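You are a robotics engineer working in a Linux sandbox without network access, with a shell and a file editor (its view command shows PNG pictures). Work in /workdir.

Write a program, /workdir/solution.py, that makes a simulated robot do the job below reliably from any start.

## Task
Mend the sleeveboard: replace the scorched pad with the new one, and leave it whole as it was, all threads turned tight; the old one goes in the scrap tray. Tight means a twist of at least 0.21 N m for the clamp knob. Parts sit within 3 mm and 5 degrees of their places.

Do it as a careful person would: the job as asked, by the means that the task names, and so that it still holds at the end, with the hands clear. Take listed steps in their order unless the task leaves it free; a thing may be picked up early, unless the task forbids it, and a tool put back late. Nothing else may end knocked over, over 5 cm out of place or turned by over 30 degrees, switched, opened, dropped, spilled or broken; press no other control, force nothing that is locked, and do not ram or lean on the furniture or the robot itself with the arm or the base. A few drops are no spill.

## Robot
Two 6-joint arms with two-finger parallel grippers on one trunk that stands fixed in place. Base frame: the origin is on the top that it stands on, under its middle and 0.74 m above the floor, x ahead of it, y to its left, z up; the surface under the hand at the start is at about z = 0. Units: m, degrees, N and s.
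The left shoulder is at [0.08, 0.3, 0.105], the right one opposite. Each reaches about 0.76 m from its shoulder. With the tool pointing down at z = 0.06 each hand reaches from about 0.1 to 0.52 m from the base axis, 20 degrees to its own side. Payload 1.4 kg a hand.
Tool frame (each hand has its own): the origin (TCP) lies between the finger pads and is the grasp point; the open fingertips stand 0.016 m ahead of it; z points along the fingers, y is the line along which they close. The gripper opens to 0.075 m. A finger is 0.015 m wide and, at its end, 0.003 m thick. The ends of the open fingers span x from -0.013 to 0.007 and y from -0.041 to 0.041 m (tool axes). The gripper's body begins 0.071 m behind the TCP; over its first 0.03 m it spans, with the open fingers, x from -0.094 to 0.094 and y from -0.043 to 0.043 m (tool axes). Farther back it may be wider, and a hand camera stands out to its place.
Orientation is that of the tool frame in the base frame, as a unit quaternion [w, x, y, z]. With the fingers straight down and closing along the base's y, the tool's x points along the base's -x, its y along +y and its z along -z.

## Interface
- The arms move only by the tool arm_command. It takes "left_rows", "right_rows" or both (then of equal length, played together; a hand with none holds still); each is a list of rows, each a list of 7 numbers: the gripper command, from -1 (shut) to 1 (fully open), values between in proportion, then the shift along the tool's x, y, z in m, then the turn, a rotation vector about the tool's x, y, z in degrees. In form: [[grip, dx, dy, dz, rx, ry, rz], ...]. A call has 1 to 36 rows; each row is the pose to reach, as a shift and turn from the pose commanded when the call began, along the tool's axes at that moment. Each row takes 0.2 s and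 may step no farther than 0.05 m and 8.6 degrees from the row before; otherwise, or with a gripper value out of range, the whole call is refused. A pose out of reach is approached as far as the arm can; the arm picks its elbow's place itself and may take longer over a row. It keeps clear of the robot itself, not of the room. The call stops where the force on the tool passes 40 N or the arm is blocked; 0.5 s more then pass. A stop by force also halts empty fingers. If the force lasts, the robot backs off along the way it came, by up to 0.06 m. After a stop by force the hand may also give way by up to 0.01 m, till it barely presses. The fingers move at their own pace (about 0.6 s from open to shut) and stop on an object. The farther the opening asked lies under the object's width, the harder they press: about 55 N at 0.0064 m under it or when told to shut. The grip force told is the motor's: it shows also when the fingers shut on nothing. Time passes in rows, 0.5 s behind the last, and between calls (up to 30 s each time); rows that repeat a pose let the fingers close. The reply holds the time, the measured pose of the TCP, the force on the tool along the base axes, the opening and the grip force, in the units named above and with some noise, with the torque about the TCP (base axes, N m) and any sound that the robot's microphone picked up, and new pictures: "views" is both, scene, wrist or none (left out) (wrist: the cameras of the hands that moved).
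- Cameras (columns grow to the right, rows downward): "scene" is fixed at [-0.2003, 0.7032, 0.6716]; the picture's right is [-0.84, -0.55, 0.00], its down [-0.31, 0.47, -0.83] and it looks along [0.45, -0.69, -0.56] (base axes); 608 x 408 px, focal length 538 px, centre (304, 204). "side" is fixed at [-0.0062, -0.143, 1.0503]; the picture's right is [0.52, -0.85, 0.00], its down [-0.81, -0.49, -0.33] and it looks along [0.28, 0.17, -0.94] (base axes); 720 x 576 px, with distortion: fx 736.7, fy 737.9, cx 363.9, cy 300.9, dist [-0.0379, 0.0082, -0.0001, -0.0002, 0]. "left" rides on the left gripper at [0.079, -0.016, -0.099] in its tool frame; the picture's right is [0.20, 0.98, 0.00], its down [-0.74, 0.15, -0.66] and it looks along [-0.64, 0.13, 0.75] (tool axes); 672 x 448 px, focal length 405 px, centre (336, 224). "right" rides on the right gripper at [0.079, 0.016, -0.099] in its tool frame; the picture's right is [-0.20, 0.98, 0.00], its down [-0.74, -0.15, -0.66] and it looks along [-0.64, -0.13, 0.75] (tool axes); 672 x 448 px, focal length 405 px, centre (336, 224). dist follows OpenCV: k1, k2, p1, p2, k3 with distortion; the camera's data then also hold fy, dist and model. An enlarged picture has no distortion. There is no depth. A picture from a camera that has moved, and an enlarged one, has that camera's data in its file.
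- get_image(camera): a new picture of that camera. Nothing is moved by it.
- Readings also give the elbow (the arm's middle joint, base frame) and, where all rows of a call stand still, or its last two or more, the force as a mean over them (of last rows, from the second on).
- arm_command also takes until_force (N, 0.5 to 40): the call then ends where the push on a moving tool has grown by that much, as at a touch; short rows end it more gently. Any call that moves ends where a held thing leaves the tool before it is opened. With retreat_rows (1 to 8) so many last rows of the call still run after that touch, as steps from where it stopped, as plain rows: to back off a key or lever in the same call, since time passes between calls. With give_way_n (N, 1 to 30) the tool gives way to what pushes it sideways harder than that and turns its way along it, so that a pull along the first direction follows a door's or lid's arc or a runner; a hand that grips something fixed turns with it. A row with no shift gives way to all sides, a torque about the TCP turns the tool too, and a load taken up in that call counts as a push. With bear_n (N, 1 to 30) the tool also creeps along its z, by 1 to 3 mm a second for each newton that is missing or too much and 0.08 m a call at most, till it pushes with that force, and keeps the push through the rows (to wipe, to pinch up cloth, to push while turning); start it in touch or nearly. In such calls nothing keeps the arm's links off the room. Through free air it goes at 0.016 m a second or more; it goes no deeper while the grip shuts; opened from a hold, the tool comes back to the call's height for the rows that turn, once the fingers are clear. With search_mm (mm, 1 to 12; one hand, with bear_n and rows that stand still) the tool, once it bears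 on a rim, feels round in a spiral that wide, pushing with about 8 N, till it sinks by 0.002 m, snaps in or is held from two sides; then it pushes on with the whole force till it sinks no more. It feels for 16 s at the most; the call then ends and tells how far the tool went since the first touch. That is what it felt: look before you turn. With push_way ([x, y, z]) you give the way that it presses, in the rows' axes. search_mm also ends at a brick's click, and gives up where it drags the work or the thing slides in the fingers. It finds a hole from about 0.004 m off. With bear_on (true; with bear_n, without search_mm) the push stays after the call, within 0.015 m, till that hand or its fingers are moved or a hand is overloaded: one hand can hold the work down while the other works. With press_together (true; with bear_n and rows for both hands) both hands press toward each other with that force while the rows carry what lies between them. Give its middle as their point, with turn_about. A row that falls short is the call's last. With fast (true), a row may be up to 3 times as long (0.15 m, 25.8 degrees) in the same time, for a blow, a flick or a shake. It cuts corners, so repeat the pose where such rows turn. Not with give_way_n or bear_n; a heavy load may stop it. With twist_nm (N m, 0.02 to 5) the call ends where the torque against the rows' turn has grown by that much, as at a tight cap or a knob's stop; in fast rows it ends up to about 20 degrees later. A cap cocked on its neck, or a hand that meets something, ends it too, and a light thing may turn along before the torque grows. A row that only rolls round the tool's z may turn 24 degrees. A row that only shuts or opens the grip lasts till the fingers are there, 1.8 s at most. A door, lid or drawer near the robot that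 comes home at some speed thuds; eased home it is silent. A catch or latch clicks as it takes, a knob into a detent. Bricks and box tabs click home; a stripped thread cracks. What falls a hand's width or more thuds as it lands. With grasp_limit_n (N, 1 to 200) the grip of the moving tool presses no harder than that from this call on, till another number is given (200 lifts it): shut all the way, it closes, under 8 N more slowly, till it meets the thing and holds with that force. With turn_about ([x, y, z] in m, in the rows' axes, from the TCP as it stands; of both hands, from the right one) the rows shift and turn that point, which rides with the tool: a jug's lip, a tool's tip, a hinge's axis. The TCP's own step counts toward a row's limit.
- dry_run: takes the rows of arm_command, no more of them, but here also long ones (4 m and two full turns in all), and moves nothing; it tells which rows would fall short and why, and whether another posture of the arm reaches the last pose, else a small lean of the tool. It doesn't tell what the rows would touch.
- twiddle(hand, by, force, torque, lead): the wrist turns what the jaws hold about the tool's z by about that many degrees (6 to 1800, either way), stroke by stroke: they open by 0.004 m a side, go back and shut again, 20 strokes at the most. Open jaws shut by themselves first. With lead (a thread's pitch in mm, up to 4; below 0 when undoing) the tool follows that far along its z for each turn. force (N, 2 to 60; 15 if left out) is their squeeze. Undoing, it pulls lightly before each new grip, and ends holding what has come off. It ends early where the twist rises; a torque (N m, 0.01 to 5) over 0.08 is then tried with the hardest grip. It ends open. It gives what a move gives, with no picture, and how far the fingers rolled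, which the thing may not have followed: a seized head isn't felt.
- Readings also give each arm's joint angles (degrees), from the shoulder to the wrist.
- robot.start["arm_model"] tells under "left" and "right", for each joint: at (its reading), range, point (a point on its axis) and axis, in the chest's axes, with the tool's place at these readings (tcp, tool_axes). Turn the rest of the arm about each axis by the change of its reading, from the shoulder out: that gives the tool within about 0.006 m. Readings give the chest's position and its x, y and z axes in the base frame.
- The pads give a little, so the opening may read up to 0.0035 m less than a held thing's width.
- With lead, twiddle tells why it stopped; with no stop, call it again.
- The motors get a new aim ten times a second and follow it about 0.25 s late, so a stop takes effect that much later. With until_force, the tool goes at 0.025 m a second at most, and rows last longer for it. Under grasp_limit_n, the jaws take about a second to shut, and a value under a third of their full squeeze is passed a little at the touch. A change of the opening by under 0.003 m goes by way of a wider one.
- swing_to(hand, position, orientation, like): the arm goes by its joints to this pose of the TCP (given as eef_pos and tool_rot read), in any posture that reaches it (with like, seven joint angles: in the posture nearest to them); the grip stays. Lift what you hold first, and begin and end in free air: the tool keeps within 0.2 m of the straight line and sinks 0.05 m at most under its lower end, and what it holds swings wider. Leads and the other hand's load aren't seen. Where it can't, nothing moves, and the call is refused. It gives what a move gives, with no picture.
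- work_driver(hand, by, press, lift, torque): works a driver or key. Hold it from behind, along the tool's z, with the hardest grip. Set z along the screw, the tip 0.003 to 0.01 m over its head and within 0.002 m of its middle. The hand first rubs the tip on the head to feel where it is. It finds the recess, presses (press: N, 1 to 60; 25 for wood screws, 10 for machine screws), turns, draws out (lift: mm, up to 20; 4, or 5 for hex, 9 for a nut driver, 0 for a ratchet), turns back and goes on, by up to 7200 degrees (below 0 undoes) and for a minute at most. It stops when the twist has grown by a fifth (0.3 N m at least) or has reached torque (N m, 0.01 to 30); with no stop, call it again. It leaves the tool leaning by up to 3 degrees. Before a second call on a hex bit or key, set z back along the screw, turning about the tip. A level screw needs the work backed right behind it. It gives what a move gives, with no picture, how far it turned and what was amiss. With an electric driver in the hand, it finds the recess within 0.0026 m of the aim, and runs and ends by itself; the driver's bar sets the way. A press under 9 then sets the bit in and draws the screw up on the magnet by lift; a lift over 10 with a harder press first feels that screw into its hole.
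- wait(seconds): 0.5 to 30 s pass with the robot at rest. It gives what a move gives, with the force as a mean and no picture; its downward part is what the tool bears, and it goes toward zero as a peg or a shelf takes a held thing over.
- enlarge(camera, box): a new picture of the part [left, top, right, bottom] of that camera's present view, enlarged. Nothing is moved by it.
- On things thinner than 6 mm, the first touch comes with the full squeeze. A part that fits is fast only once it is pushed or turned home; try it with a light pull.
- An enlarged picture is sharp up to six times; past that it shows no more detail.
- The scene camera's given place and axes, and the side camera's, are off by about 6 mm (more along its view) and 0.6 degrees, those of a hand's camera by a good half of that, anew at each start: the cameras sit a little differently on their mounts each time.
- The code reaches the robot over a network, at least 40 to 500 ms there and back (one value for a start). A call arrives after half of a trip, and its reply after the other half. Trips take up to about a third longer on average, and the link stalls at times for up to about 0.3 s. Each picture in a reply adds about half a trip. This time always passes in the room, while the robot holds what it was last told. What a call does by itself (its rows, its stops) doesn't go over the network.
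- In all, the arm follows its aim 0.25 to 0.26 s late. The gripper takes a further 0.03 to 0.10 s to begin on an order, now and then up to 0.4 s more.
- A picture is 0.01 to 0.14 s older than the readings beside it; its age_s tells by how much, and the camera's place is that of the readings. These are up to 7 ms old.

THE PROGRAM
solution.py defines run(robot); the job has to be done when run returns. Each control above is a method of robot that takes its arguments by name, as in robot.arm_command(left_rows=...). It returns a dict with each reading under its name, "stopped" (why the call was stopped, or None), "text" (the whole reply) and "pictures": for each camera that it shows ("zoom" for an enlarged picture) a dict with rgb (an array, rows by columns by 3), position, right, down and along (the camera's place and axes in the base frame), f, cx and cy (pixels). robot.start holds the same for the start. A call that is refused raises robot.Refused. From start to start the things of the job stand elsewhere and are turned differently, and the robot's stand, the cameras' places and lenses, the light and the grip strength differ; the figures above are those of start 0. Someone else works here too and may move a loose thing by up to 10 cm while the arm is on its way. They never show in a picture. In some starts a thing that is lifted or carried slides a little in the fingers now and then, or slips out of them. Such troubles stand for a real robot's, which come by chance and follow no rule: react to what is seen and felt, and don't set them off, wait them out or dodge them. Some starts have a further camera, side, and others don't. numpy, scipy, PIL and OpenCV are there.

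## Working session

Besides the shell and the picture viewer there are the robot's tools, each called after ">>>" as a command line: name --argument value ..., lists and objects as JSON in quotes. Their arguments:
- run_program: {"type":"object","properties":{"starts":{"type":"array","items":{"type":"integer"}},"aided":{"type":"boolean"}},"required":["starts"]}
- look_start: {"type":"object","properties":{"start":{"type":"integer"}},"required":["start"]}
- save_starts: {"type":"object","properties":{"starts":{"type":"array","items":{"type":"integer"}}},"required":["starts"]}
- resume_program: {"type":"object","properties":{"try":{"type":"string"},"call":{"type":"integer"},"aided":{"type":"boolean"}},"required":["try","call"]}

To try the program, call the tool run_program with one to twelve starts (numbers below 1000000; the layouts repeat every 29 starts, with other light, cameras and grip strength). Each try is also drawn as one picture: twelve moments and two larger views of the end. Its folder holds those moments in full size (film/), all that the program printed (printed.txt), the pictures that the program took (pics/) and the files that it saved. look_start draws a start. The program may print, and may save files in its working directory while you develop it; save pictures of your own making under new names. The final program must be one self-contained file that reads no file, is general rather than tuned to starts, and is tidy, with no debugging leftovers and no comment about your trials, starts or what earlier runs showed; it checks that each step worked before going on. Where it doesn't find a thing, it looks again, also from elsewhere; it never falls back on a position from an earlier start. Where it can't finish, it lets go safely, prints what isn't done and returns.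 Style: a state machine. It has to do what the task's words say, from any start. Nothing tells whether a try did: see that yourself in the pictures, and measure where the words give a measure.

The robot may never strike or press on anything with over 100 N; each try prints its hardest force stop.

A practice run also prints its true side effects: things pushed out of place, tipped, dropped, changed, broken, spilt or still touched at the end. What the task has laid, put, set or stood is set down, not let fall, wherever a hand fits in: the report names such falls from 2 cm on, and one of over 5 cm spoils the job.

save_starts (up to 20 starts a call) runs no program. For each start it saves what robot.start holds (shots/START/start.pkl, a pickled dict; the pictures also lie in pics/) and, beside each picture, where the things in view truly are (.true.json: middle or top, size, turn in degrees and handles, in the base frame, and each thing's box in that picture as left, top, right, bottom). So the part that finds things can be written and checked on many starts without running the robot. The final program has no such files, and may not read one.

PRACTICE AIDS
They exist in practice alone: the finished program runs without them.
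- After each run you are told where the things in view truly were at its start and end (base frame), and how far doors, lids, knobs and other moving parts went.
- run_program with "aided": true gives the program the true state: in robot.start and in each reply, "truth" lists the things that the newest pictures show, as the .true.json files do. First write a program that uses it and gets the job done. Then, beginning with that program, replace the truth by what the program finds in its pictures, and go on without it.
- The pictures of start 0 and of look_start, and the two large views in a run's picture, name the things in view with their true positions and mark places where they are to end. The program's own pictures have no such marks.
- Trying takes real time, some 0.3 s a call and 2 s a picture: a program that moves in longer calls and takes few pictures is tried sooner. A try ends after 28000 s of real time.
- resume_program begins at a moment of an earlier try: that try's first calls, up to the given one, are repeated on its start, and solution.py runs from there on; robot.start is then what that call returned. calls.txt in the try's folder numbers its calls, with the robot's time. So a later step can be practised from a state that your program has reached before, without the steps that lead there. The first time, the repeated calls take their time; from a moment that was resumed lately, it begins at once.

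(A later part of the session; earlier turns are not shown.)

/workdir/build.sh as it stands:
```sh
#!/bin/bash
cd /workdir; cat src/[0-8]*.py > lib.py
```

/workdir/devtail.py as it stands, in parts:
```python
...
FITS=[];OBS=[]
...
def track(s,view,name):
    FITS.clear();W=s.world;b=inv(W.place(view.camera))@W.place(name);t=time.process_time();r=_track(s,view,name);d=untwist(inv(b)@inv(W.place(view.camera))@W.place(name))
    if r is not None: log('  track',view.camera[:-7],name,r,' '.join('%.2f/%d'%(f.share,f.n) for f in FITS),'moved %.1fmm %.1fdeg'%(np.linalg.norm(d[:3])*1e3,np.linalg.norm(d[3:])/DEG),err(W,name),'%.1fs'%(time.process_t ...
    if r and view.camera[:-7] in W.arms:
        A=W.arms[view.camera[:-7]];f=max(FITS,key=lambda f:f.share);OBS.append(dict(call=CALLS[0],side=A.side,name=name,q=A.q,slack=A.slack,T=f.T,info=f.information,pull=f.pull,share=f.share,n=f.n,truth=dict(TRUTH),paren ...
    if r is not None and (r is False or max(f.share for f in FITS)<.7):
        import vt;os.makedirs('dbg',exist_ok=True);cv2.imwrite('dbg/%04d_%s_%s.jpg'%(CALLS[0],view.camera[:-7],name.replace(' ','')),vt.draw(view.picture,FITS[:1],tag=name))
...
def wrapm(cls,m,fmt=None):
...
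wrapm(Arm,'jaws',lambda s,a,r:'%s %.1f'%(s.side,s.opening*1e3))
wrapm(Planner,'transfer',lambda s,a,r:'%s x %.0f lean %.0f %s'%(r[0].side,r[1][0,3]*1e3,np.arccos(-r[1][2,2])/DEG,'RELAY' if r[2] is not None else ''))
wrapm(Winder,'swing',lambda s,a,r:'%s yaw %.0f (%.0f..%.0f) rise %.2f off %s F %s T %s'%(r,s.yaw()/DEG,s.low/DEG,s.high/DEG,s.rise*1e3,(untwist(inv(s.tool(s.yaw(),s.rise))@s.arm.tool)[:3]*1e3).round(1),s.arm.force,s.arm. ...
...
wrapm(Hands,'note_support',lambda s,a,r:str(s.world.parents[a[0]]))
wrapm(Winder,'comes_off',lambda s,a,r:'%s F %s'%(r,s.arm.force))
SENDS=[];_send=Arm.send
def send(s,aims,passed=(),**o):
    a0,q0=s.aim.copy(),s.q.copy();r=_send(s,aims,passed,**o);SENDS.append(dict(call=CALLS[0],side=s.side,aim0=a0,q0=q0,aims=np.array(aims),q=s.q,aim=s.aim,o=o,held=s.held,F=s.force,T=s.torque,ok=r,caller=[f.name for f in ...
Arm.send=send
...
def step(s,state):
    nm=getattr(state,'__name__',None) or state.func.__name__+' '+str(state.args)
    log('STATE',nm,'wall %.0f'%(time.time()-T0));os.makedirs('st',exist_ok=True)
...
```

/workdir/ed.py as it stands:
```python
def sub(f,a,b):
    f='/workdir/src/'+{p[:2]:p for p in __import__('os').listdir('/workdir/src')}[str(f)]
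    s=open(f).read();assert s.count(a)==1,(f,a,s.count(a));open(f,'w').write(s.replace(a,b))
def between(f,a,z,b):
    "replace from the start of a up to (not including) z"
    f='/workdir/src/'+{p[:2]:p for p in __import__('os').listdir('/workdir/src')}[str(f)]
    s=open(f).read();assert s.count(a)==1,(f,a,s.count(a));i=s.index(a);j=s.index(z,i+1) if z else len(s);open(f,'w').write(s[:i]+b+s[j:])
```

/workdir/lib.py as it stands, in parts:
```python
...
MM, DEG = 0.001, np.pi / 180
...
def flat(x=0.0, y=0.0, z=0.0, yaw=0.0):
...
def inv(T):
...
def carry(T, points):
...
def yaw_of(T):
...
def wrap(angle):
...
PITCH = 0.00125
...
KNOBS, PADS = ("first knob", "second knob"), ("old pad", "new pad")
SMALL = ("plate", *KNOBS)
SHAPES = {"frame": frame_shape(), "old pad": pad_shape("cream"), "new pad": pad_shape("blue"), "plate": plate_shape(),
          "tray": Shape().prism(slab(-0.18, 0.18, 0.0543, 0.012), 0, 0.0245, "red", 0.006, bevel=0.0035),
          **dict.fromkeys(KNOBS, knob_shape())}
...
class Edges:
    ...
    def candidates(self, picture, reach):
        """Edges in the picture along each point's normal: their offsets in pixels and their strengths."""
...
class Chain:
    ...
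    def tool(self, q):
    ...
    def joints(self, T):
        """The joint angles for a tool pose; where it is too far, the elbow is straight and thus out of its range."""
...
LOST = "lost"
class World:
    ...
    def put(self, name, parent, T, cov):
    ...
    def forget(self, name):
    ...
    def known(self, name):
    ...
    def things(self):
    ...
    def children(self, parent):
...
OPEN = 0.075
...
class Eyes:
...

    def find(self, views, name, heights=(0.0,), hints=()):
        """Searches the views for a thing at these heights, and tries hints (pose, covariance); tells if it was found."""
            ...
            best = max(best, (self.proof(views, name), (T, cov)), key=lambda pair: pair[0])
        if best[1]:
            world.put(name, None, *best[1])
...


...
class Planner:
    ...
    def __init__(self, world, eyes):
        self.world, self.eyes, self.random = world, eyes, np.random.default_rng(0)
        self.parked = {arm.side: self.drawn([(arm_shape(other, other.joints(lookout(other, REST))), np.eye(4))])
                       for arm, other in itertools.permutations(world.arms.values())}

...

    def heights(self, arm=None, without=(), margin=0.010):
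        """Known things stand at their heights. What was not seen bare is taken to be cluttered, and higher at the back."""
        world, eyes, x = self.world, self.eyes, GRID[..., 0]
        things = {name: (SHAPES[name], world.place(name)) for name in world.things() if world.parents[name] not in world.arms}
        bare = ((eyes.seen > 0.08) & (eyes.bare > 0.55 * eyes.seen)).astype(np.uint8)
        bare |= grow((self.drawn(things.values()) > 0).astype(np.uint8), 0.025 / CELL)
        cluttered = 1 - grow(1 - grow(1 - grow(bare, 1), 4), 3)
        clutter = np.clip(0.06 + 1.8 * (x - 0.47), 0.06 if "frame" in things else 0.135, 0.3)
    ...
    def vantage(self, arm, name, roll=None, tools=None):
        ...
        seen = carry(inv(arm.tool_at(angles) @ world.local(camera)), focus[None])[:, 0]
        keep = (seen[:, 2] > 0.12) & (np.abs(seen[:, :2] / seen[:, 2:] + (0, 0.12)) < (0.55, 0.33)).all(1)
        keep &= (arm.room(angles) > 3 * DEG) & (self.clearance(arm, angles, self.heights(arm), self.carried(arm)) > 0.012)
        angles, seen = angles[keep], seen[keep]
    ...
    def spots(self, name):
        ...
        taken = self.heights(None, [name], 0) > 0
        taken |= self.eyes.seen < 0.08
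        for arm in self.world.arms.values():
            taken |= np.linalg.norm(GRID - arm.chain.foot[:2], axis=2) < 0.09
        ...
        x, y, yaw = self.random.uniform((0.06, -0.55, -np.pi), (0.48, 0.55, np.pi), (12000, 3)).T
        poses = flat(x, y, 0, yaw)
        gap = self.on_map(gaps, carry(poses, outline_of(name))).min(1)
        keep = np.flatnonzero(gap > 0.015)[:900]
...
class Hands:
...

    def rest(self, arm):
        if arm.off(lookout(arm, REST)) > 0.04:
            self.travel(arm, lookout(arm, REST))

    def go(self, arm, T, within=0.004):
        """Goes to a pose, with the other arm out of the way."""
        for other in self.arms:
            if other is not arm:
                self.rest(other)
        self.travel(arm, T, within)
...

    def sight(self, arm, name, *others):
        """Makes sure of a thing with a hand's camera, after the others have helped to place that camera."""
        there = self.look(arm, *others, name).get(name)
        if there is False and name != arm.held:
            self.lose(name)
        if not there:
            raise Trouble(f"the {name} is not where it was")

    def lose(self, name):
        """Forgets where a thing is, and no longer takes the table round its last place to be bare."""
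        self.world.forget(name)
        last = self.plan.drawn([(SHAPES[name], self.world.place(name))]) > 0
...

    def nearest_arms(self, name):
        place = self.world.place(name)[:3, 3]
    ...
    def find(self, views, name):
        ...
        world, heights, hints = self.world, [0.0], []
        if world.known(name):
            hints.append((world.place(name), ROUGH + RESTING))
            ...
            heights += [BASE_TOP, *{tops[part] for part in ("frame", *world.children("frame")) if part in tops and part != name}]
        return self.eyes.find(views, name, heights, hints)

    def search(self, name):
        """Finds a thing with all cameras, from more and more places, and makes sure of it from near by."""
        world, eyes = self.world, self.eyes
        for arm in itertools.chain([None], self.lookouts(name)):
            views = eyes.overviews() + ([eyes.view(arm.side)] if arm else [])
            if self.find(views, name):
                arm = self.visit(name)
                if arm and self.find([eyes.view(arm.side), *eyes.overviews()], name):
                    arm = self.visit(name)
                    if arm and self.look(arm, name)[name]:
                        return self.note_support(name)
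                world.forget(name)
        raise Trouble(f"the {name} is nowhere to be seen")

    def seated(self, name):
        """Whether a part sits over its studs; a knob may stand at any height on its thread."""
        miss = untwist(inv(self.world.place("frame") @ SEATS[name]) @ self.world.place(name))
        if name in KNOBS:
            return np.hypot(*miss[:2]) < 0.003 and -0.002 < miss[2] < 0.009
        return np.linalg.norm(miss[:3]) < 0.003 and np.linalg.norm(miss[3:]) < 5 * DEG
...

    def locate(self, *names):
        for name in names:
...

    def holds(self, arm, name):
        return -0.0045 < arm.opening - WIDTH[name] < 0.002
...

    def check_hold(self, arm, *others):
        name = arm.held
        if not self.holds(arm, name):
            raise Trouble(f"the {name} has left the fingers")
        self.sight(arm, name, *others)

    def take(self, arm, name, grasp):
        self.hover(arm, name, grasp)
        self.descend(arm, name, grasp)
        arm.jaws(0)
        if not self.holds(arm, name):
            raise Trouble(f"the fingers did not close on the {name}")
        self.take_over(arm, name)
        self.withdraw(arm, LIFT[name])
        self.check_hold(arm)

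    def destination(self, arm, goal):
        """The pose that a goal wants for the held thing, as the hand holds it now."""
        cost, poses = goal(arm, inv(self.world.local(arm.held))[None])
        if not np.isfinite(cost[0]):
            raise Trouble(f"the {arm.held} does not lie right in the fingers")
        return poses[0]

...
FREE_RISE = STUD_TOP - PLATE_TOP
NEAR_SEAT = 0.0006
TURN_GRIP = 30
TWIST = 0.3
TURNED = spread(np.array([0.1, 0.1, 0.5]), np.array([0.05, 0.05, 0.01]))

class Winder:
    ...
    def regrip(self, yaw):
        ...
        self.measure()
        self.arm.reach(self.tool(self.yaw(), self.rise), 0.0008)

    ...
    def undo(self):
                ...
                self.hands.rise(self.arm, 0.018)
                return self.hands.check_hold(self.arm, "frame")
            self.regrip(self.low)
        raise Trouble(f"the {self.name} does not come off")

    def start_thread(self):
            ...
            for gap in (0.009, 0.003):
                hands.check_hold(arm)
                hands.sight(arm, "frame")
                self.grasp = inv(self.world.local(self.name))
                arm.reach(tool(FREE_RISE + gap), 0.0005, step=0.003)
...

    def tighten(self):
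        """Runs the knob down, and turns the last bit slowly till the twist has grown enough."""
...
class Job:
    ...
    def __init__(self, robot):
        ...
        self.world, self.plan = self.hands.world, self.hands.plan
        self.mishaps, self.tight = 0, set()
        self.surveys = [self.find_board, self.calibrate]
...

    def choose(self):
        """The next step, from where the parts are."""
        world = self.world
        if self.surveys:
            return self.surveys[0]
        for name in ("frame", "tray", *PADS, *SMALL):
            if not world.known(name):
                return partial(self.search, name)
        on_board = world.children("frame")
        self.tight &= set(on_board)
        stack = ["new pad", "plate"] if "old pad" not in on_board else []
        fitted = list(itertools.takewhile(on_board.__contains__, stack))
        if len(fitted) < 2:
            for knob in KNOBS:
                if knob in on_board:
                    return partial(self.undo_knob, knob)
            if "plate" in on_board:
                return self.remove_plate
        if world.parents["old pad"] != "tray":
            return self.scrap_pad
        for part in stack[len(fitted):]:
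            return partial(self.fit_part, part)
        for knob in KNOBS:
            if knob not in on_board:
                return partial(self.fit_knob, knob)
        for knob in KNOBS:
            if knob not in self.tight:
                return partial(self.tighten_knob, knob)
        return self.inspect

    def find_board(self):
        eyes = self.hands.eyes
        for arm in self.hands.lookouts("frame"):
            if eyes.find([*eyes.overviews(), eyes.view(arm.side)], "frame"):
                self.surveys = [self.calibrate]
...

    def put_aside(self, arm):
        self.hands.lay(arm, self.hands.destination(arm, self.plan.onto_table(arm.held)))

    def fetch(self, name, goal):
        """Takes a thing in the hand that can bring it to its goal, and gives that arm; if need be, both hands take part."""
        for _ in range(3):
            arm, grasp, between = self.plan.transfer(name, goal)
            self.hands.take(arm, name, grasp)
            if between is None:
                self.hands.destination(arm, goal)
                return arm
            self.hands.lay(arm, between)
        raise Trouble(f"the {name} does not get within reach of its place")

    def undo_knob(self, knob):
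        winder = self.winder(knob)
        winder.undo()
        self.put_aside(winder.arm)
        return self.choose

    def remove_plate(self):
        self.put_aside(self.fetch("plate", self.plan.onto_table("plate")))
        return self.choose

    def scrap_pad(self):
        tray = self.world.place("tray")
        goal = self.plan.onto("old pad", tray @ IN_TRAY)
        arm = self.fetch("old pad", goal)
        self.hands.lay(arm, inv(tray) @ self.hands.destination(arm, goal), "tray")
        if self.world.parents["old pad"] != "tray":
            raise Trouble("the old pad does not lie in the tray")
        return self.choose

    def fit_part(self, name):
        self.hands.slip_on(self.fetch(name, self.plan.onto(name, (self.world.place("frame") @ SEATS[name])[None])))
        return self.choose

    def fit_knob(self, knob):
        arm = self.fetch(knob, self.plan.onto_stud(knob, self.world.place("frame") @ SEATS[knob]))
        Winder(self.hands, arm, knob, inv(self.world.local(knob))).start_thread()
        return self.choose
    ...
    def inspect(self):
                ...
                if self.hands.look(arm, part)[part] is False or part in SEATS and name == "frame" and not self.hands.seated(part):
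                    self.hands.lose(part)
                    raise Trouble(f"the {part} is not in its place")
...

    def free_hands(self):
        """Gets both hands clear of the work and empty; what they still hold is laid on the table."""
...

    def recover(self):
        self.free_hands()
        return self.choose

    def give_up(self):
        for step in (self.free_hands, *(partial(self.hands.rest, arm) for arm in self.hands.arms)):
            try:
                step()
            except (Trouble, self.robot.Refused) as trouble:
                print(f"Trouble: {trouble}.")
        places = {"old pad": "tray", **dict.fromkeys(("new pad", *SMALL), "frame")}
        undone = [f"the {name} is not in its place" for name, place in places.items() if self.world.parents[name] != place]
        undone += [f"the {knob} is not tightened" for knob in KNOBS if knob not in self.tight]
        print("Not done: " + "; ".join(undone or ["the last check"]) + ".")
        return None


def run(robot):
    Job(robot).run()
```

View /workdir/view/a.png

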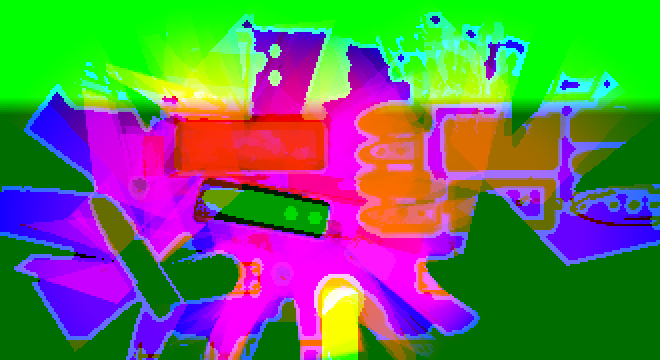

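```bash
cd /workdir; python3 - <<'EOF'
from ed import *
# planner
sub(70,'''        keep = (seen[:, 2] > 0.12) & (np.abs(seen[:, :2] / seen[:, 2:] + (0, 0.12)) < (0.55, 0.33)).all(1)
''','''        keep = (seen[:, 2] > 0.12) & (np.abs(seen[:, :2] / seen[:, 2:] + (0, 0.12)) < (0.55, 0.33)).all(1) | (tools is not None)
''')
sub(70,'''        things = {name: (SHAPES[name], world.place(name)) for name in world.things() if world.parents[name] not in world.arms}
        bare = ((eyes.seen > 0.08) & (eyes.bare > 0.55 * eyes.seen)).astype(np.uint8)
        bare |= grow((self.drawn(things.values()) > 0).astype(np.uint8), 0.025 / CELL)
''','''        things = {name: (SHAPES[name], world.place(name)) for name in world.things() if world.parents[name] not in world.arms}
        bare = (eyes.seen > 0.08) & (eyes.bare > 0.55 * eyes.seen) | self.footprint(things, 0.025)
        bare = (bare & ~self.footprint(world.children(LOST), 0.1)).astype(np.uint8)
''')
sub(70,'''    def heights(self, arm=None''','''    def footprint(self, names, margin):
        covered = self.drawn([(SHAPES[name], self.world.place(name)) for name in names]) > 0
        return grow(covered.astype(np.uint8), margin / CELL) > 0

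    def note_vacated(self, name):
        """The table is bare where a thing is being lifted from it, and the thing could go back there."""
        vacated = self.footprint([name], 0.025)
        self.eyes.bare[vacated] = self.eyes.seen[vacated] = 0.5
        self.origins[name] = self.world.place(name)

    def heights(self, arm=None''')
sub(70,'''        self.parked = {''','''        self.origins = {}
        self.parked = {''')
sub(70,'''        poses = flat(x, y, 0, yaw)
''','''        poses = np.concatenate([self.origins.get(name, np.eye(4))[None], flat(x, y, 0, yaw)])
''')
sub(70,'''        taken |= self.eyes.seen < 0.08
''','''        taken |= (self.eyes.seen < 0.08) & ~self.footprint([name] * (self.world.parents[name] is None), 0.025)
''')
# eyes
between(60,'    def find(self, views, name, heights','        if best[1]:','''    def find(self, views, name, heights=(0.0,), hints=(), refuted=()):
        """Searches the views for a thing at these heights, and tries hints (pose, covariance); tells if it was found."""
        world, best = self.world, (0.04, None)
        world.forget(name)
        last = world.place(name)
        guesses = [(T, ROUGH) for z in heights for T in self.candidates(views, name, z, last[:3, 3])]
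        for T, cov in [*hints, *guesses]:
            if name in ("plate", "tray") and abs(wrap(yaw_of(T) - yaw_of(last))) > np.pi / 2:
                T = T @ flat(yaw=np.pi)
            world.put(name, None, T, cov)
            doubt = 1 + (name in SMALL) * np.sum((T - last)[:2, 3] ** 2) / 0.2 ** 2
            doubt *= 3 ** sum(np.linalg.norm((T - wrong)[:3, 3]) < 0.03 for wrong in refuted)
            best = max(best, (self.proof(views, name) / doubt, (T, cov)), key=lambda pair: pair[0])
''')
# hands
between(80,'    def rest(self','    def go(self','''    def rest(self, arm):
        """Takes a hand out of the way; a pad in it is swung to the outside."""
        tools = [lookout(arm, REST, roll) for roll in ((-95, 95) if arm.held in PADS else (0,))]
        if arm.held in PADS:
            tools.sort(key=lambda tool: -arm.outward * carry(tool @ self.world.local(arm.held), -X)[1])
        if arm.off(tools[0]) > 0.04:
            self.travel(arm, tools[0])

''')
between(80,'    def sight(self','    def nearest_arms','''    def sight(self, arm, name, *others):
        """Makes sure of a thing with a hand's camera, which the others help to place, or else with the fixed cameras."""
        there = [self.look(arm, *others, name).get(name)]
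        if self.world.known(name) and (there[0] is None or name == "tray"):
            there += [self.eyes.track(view, name) for view in self.eyes.overviews()]
        if there[0] is False or False in there and True not in there:
            self.world.forget(name)
        if not self.world.known(name) or True not in there:
            raise Trouble(f"the {name} is not seen where it was")

''')
between(80,'    def find(self','        if world.known(name):','''    def find(self, views, name, refuted):
        """Looks for a thing in these views: on the table, and a part also on its seat and on the board."""
        world, heights, hints = self.world, [0.0], []
''')
sub(80,'return self.eyes.find(views, name, heights, hints)','return self.eyes.find(views, name, heights, hints, refuted)')
between(80,'    def search(self','    def seated','''    def search(self, name):
        """Finds a thing with all cameras, from more and more places, and makes sure of it from near by."""
        world, eyes, last, refuted = self.world, self.eyes, self.world.place(name), []
        for arm in itertools.chain([None], self.lookouts(name)):
            if self.find(eyes.overviews() + ([eyes.view(arm.side)] if arm else []), name, refuted):
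                refuted.append(world.place(name))
                try:
                    arm = self.visit(name)
                    if arm and self.find([eyes.view(arm.side), *eyes.overviews()], name, refuted[:-1]):
                        arm = self.visit(name)
                        if arm and self.look(arm, name)[name]:
                            last = None
                            return self.note_support(name)
                finally:
                    if last is not None:
                        world.put(name, LOST, last, ROUGH)
        raise Trouble(f"the {name} is nowhere to be seen")

''')
between(80,'    def locate(','    def holds','')
between(80,'    def check_hold','    def take(','''    def check_hold(self, arm, *others):
        """Makes sure that the hand still has its thing, and tells whether the camera shows how that lies in it."""
        name = arm.held
        for _ in range(2):
            seen = self.look(arm, *others, name)[name]
            if not self.holds(arm, name):
                raise Trouble(f"the {name} has left the fingers")
            if seen is not False:
                return True
            self.world.loosen(name, in_hand(self.world.local(name), 4 * SLID))
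        return False

    def aim(self, arm):
        """Looks at the held part and the board together."""
        if not self.check_hold(arm):
            raise Trouble(f"the {arm.held} does not lie right in the fingers")
        self.sight(arm, "frame")

''')
sub(80,'''        self.take_over(arm, name)
        self.withdraw''','''        if self.world.place(name)[2, 3] < 0.002:
            self.plan.note_vacated(name)
        self.take_over(arm, name)
        self.withdraw''')
sub(80,'''            self.check_hold(arm)
            self.sight(arm, "frame")
''','''            self.aim(arm)
''')
sub(80,'''            raise Trouble(f"the {arm.held} does not lie right in the fingers")
        return poses[0]''','''            raise Trouble(f"the hand cannot put the {arm.held} down as it holds it")
        return poses[0]''')
# knobs
sub(85,'''                hands.check_hold(arm)
                hands.sight(arm, "frame")
''','''                hands.aim(arm)
''')
sub(85,'''                return self.hands.check_hold(self.arm, "frame")
''','''                self.hands.check_hold(self.arm, "frame")
                return
''')
sub(85,'NEAR_SEAT = 0.0006','NEAR_SEAT = 0.0005')
sub(85,'TURN_GRIP = 30\nTWIST = 0.3\n','TURN_GRIP, TWIST_GRIP = 30, 45\nSEATING_TWIST, TIGHT_TWIST = 0.2, 0.5\n')
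sub(85,'self.rise), 0.0008)','self.rise), 0.0012)')
between(85,'    def tighten(self',None,'''    def twist_up(self):
        """Turns on in small steps; tells whether the twist has reached its mark, which allows for the joints' friction."""
        arm, twists = self.arm, [0.0]
        arm.jaws(0, TWIST_GRIP)
        for yaw in np.arange(self.yaw() - 2 * DEG, self.low, -2 * DEG):
            if not arm.play(arm.joints(self.tool(np.array([yaw, yaw]), self.rise)), free=False):
                return False
            twists.append(arm.torque[2])
            if min(twists[-2:]) > TIGHT_TWIST:
                return True
        return False

    def tighten(self):
        """Runs the knob down till the twist rises, and turns it tight."""
        self.begin(self.high)
        for _ in range(int(4000 * DEG / (self.high - self.low))):
            self.shut()
            free = (self.rise - NEAR_SEAT) / PITCH * 2 * np.pi
            if free > 20 * DEG:
                self.turn(max(self.low, self.yaw() - free), 14 * DEG)
            seats = self.yaw() > self.low + 30 * DEG and not self.swing(self.low, 4 * DEG, PITCH, twist_nm=SEATING_TWIST)
            if seats and self.twist_up():
                self.open()
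                self.hands.rise(self.arm, LIFT[self.name])
                return self.measure()
            self.regrip(self.high)
        raise Trouble(f"the {self.name} does not get tight")
''')
# job
sub(88,'self.mishaps, self.tight = 0, set()','self.mishaps, self.tight, self.kept_hold = 0, set(), False')
between(88,'    def choose(self','    def find_board','''    def choose(self):
        """The next state: first what is not known, then the next step; a hand lays aside what that step has no use for."""
        if self.surveys:
            return self.surveys[0]
        for name in ("frame", "tray", *PADS, *SMALL):
            if not self.world.known(name):
                return partial(self.search, name)
        state, name = self.next_step()
        for arm in self.hands.arms:
            if arm.held not in (None, name):
                return partial(self.put_aside, arm)
        return partial(state, name) if name else state

    def next_step(self):
        """The step that is due, from where the parts are, and the part that it concerns."""
        on_board = self.world.children("frame")
        self.tight &= set(on_board)
        if "old pad" in on_board or not {"new pad", "plate"} <= set(on_board):
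            for knob in KNOBS:
                if knob in on_board:
                    return self.undo_knob, knob
            if "plate" in on_board:
                return self.remove_part, "plate"
        if self.world.parents["old pad"] != "tray":
            return self.scrap_part, "old pad"
        for name in ("new pad", *SMALL):
            if name not in on_board:
                return self.fit_knob if name in KNOBS else self.fit_part, name
        for knob in KNOBS:
            if knob not in self.tight:
                return self.tighten_knob, knob
        return self.inspect, None

''')
between(88,'    def put_aside(self','    def fit_part','''    def put_aside(self, arm):
        self.hands.lay(arm, self.hands.destination(arm, self.plan.onto_table(arm.held)))
        return self.choose

    def fetch(self, name, goal):
        """Takes a thing in the hand that can bring it to its goal, and gives that arm; if need be, both hands take part.

        A thing that is still held after a trouble is kept for one more try, and taken anew for the next.
        """
        for arm in self.hands.arms:
            if arm.held == name:
                self.kept_hold = not self.kept_hold
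                if self.kept_hold:
                    self.hands.destination(arm, goal)
                    return arm
                self.put_aside(arm)
        for _ in range(3):
            arm, grasp, between = self.plan.transfer(name, goal)
            self.hands.take(arm, name, grasp)
            self.kept_hold = False
            if between is None:
                self.hands.destination(arm, goal)
                return arm
            self.hands.lay(arm, between)
        raise Trouble(f"the {name} does not get within reach of its place")

    def undo_knob(self, knob):
        self.winder(knob).undo()
        return self.choose

    def remove_part(self, name):
        self.fetch(name, self.plan.onto_table(name))
        return self.choose

    def scrap_part(self, name):
        tray = self.world.place("tray")
        goal = self.plan.onto(name, tray @ IN_TRAY)
        arm = self.fetch(name, goal)
        self.hands.lay(arm, inv(tray) @ self.hands.destination(arm, goal), "tray")
        if self.world.parents[name] != "tray":
            raise Trouble(f"the {name} does not lie in the tray")
        return self.choose

''')
sub(88,'self.hands.lose(part)','self.world.forget(part)')
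between(88,'    def free_hands(self','        places = {','''    def recover(self):
        """Notes what the hands still hold, and gets them clear of the work."""
        hands = self.hands
        for arm in hands.arms:
            arm.pause()
            arm.ease()
            if arm.held and not hands.holds(arm, arm.held):
                self.world.forget(arm.held)
            if not arm.held and arm.grip < -0.99:
                arm.jaws(arm.opening + 0.016 if arm.opening > 0.02 else OPEN)
            if arm.tool[2, 3] < 0.16:
                hands.withdraw(arm, min(0.05, 0.165 - arm.tool[2, 3]))
        return self.choose

    def give_up(self):
        """Lays down what the hands hold, takes them away and tells what is not done."""
        steps = [self.recover]
        for arm in self.hands.arms:
            steps += [partial(lambda arm: arm.held and self.put_aside(arm), arm)] * 2 + [partial(self.hands.rest, arm)]
        for step in steps:
            try:
                step()
            except (Trouble, self.robot.Refused) as trouble:
                print(f"Trouble: {trouble}.")
''')
EOF
./build.sh; python3 - <<'EOF'
s=open('/workdir/devtail.py').read()
s=s.replace("wrapm(Winder,'comes_off'","wrapm(Winder,'twist_up',lambda s,a,r:'%s yaw %.0f T %s'%(r,s.yaw()/DEG,TW[-9:]))\nTW=[]\nwrapm(Winder,'comes_off'")
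s=s.replace("r=_send(s,aims,passed,**o);","r=_send(s,aims,passed,**o);TW.append(round(float(s.torque[2]),2));")
s=s.replace("np.arccos(-r[1][2,2])","np.arccos(min(1,-r[1][2,2]))")
s=s.replace("+str(state.args)","+str([getattr(a,'held',a) for a in state.args])")
s=s.replace("max(f.share for f in FITS)<.7)","max(f.share for f in FITS)<(.5 if name in KNOBS else .7))")
s=s.replace("' '.join('%.2f/%d'%(f.share,f.n) for f in FITS)","' '.join('%.2f/%d'%(f.share,f.n) for f in (FITS[:2]+([max(FITS[2:],key=lambda f:f.share)] if FITS[2:] else [])))")
open('/workdir/devtail.py','w').write(s)
EOF
cat > rs.sh <<'EOF'
#!/bin/bash
# rs.sh RUN : short summary of each try
cd /workdir; for r in runs/$1_*; do echo "== $r $(grep -E 'mended|Not done' $r/printed.txt | cut -c1-60) $(grep -o '^\[[0-9]* [0-9]*s\] END wall [0-9]*' $r/printed.txt)"
grep -E 'Trouble|!!|Error|twist_up' $r/printed.txt | grep -v 'torque grew' | sed 's/ cpu [0-9.]*$//; s/  */ /g' | cut -c1-${2:-130} | uniq -c | head -${3:-12}; done
EOF
chmod +x rs.sh; OMP_NUM_THREADS=1 python3 -c "
import devtail,ast,builtins,lib
src=open('lib.py').read();t=ast.parse(src)
names={n.id for n in ast.walk(t) if isinstance(n,ast.Name) and isinstance(n.ctx,ast.Load)}
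defs={n.id for n in ast.walk(t) if isinstance(n,ast.Name) and isinstance(n.ctx,ast.Store)}|{a.arg for n in ast.walk(t) if isinstance(n,ast.arguments) for a in n.args+n.kwonlyargs+[x for x in (n.vararg,n.kwarg) if x]}|set(dir(lib))|set(dir(builtins))|{n.name for n in ast.walk(t) if isinstance(n,(ast.FunctionDef,ast.ExceptHandler))}
print('undefined',names-defs)
attrs={n.attr for n in ast.walk(t) if isinstance(n,ast.Attribute)}
print('unused defs',[n.name for n in ast.walk(t) if isinstance(n,ast.FunctionDef) and n.name not in attrs|names])
print('unused consts',[n for n in dir(lib) if n.isupper() and n not in names])
print([a for a in ('lose','locate','free_hands') if a in attrs])
" | tee /dev/null
```

```text
undefined set()
unused defs ['tilt_of', '__init__', '__init__', '__init__', '__init__', '__init__', '__init__', '__init__', '__init__', '__init__', '__init__', '__init__', '__init__', '__init__']
unused consts []
[]
```

```bash
cd /workdir
cat solution.py
```

```text
import sys; sys.path.insert(0,'/workdir')
import devtail
def run(robot):
    try: devtail.go(robot)
    except Exception:
        import traceback;devtail.log(traceback.format_exc()[-700:])
    print('\n'*3000)
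```

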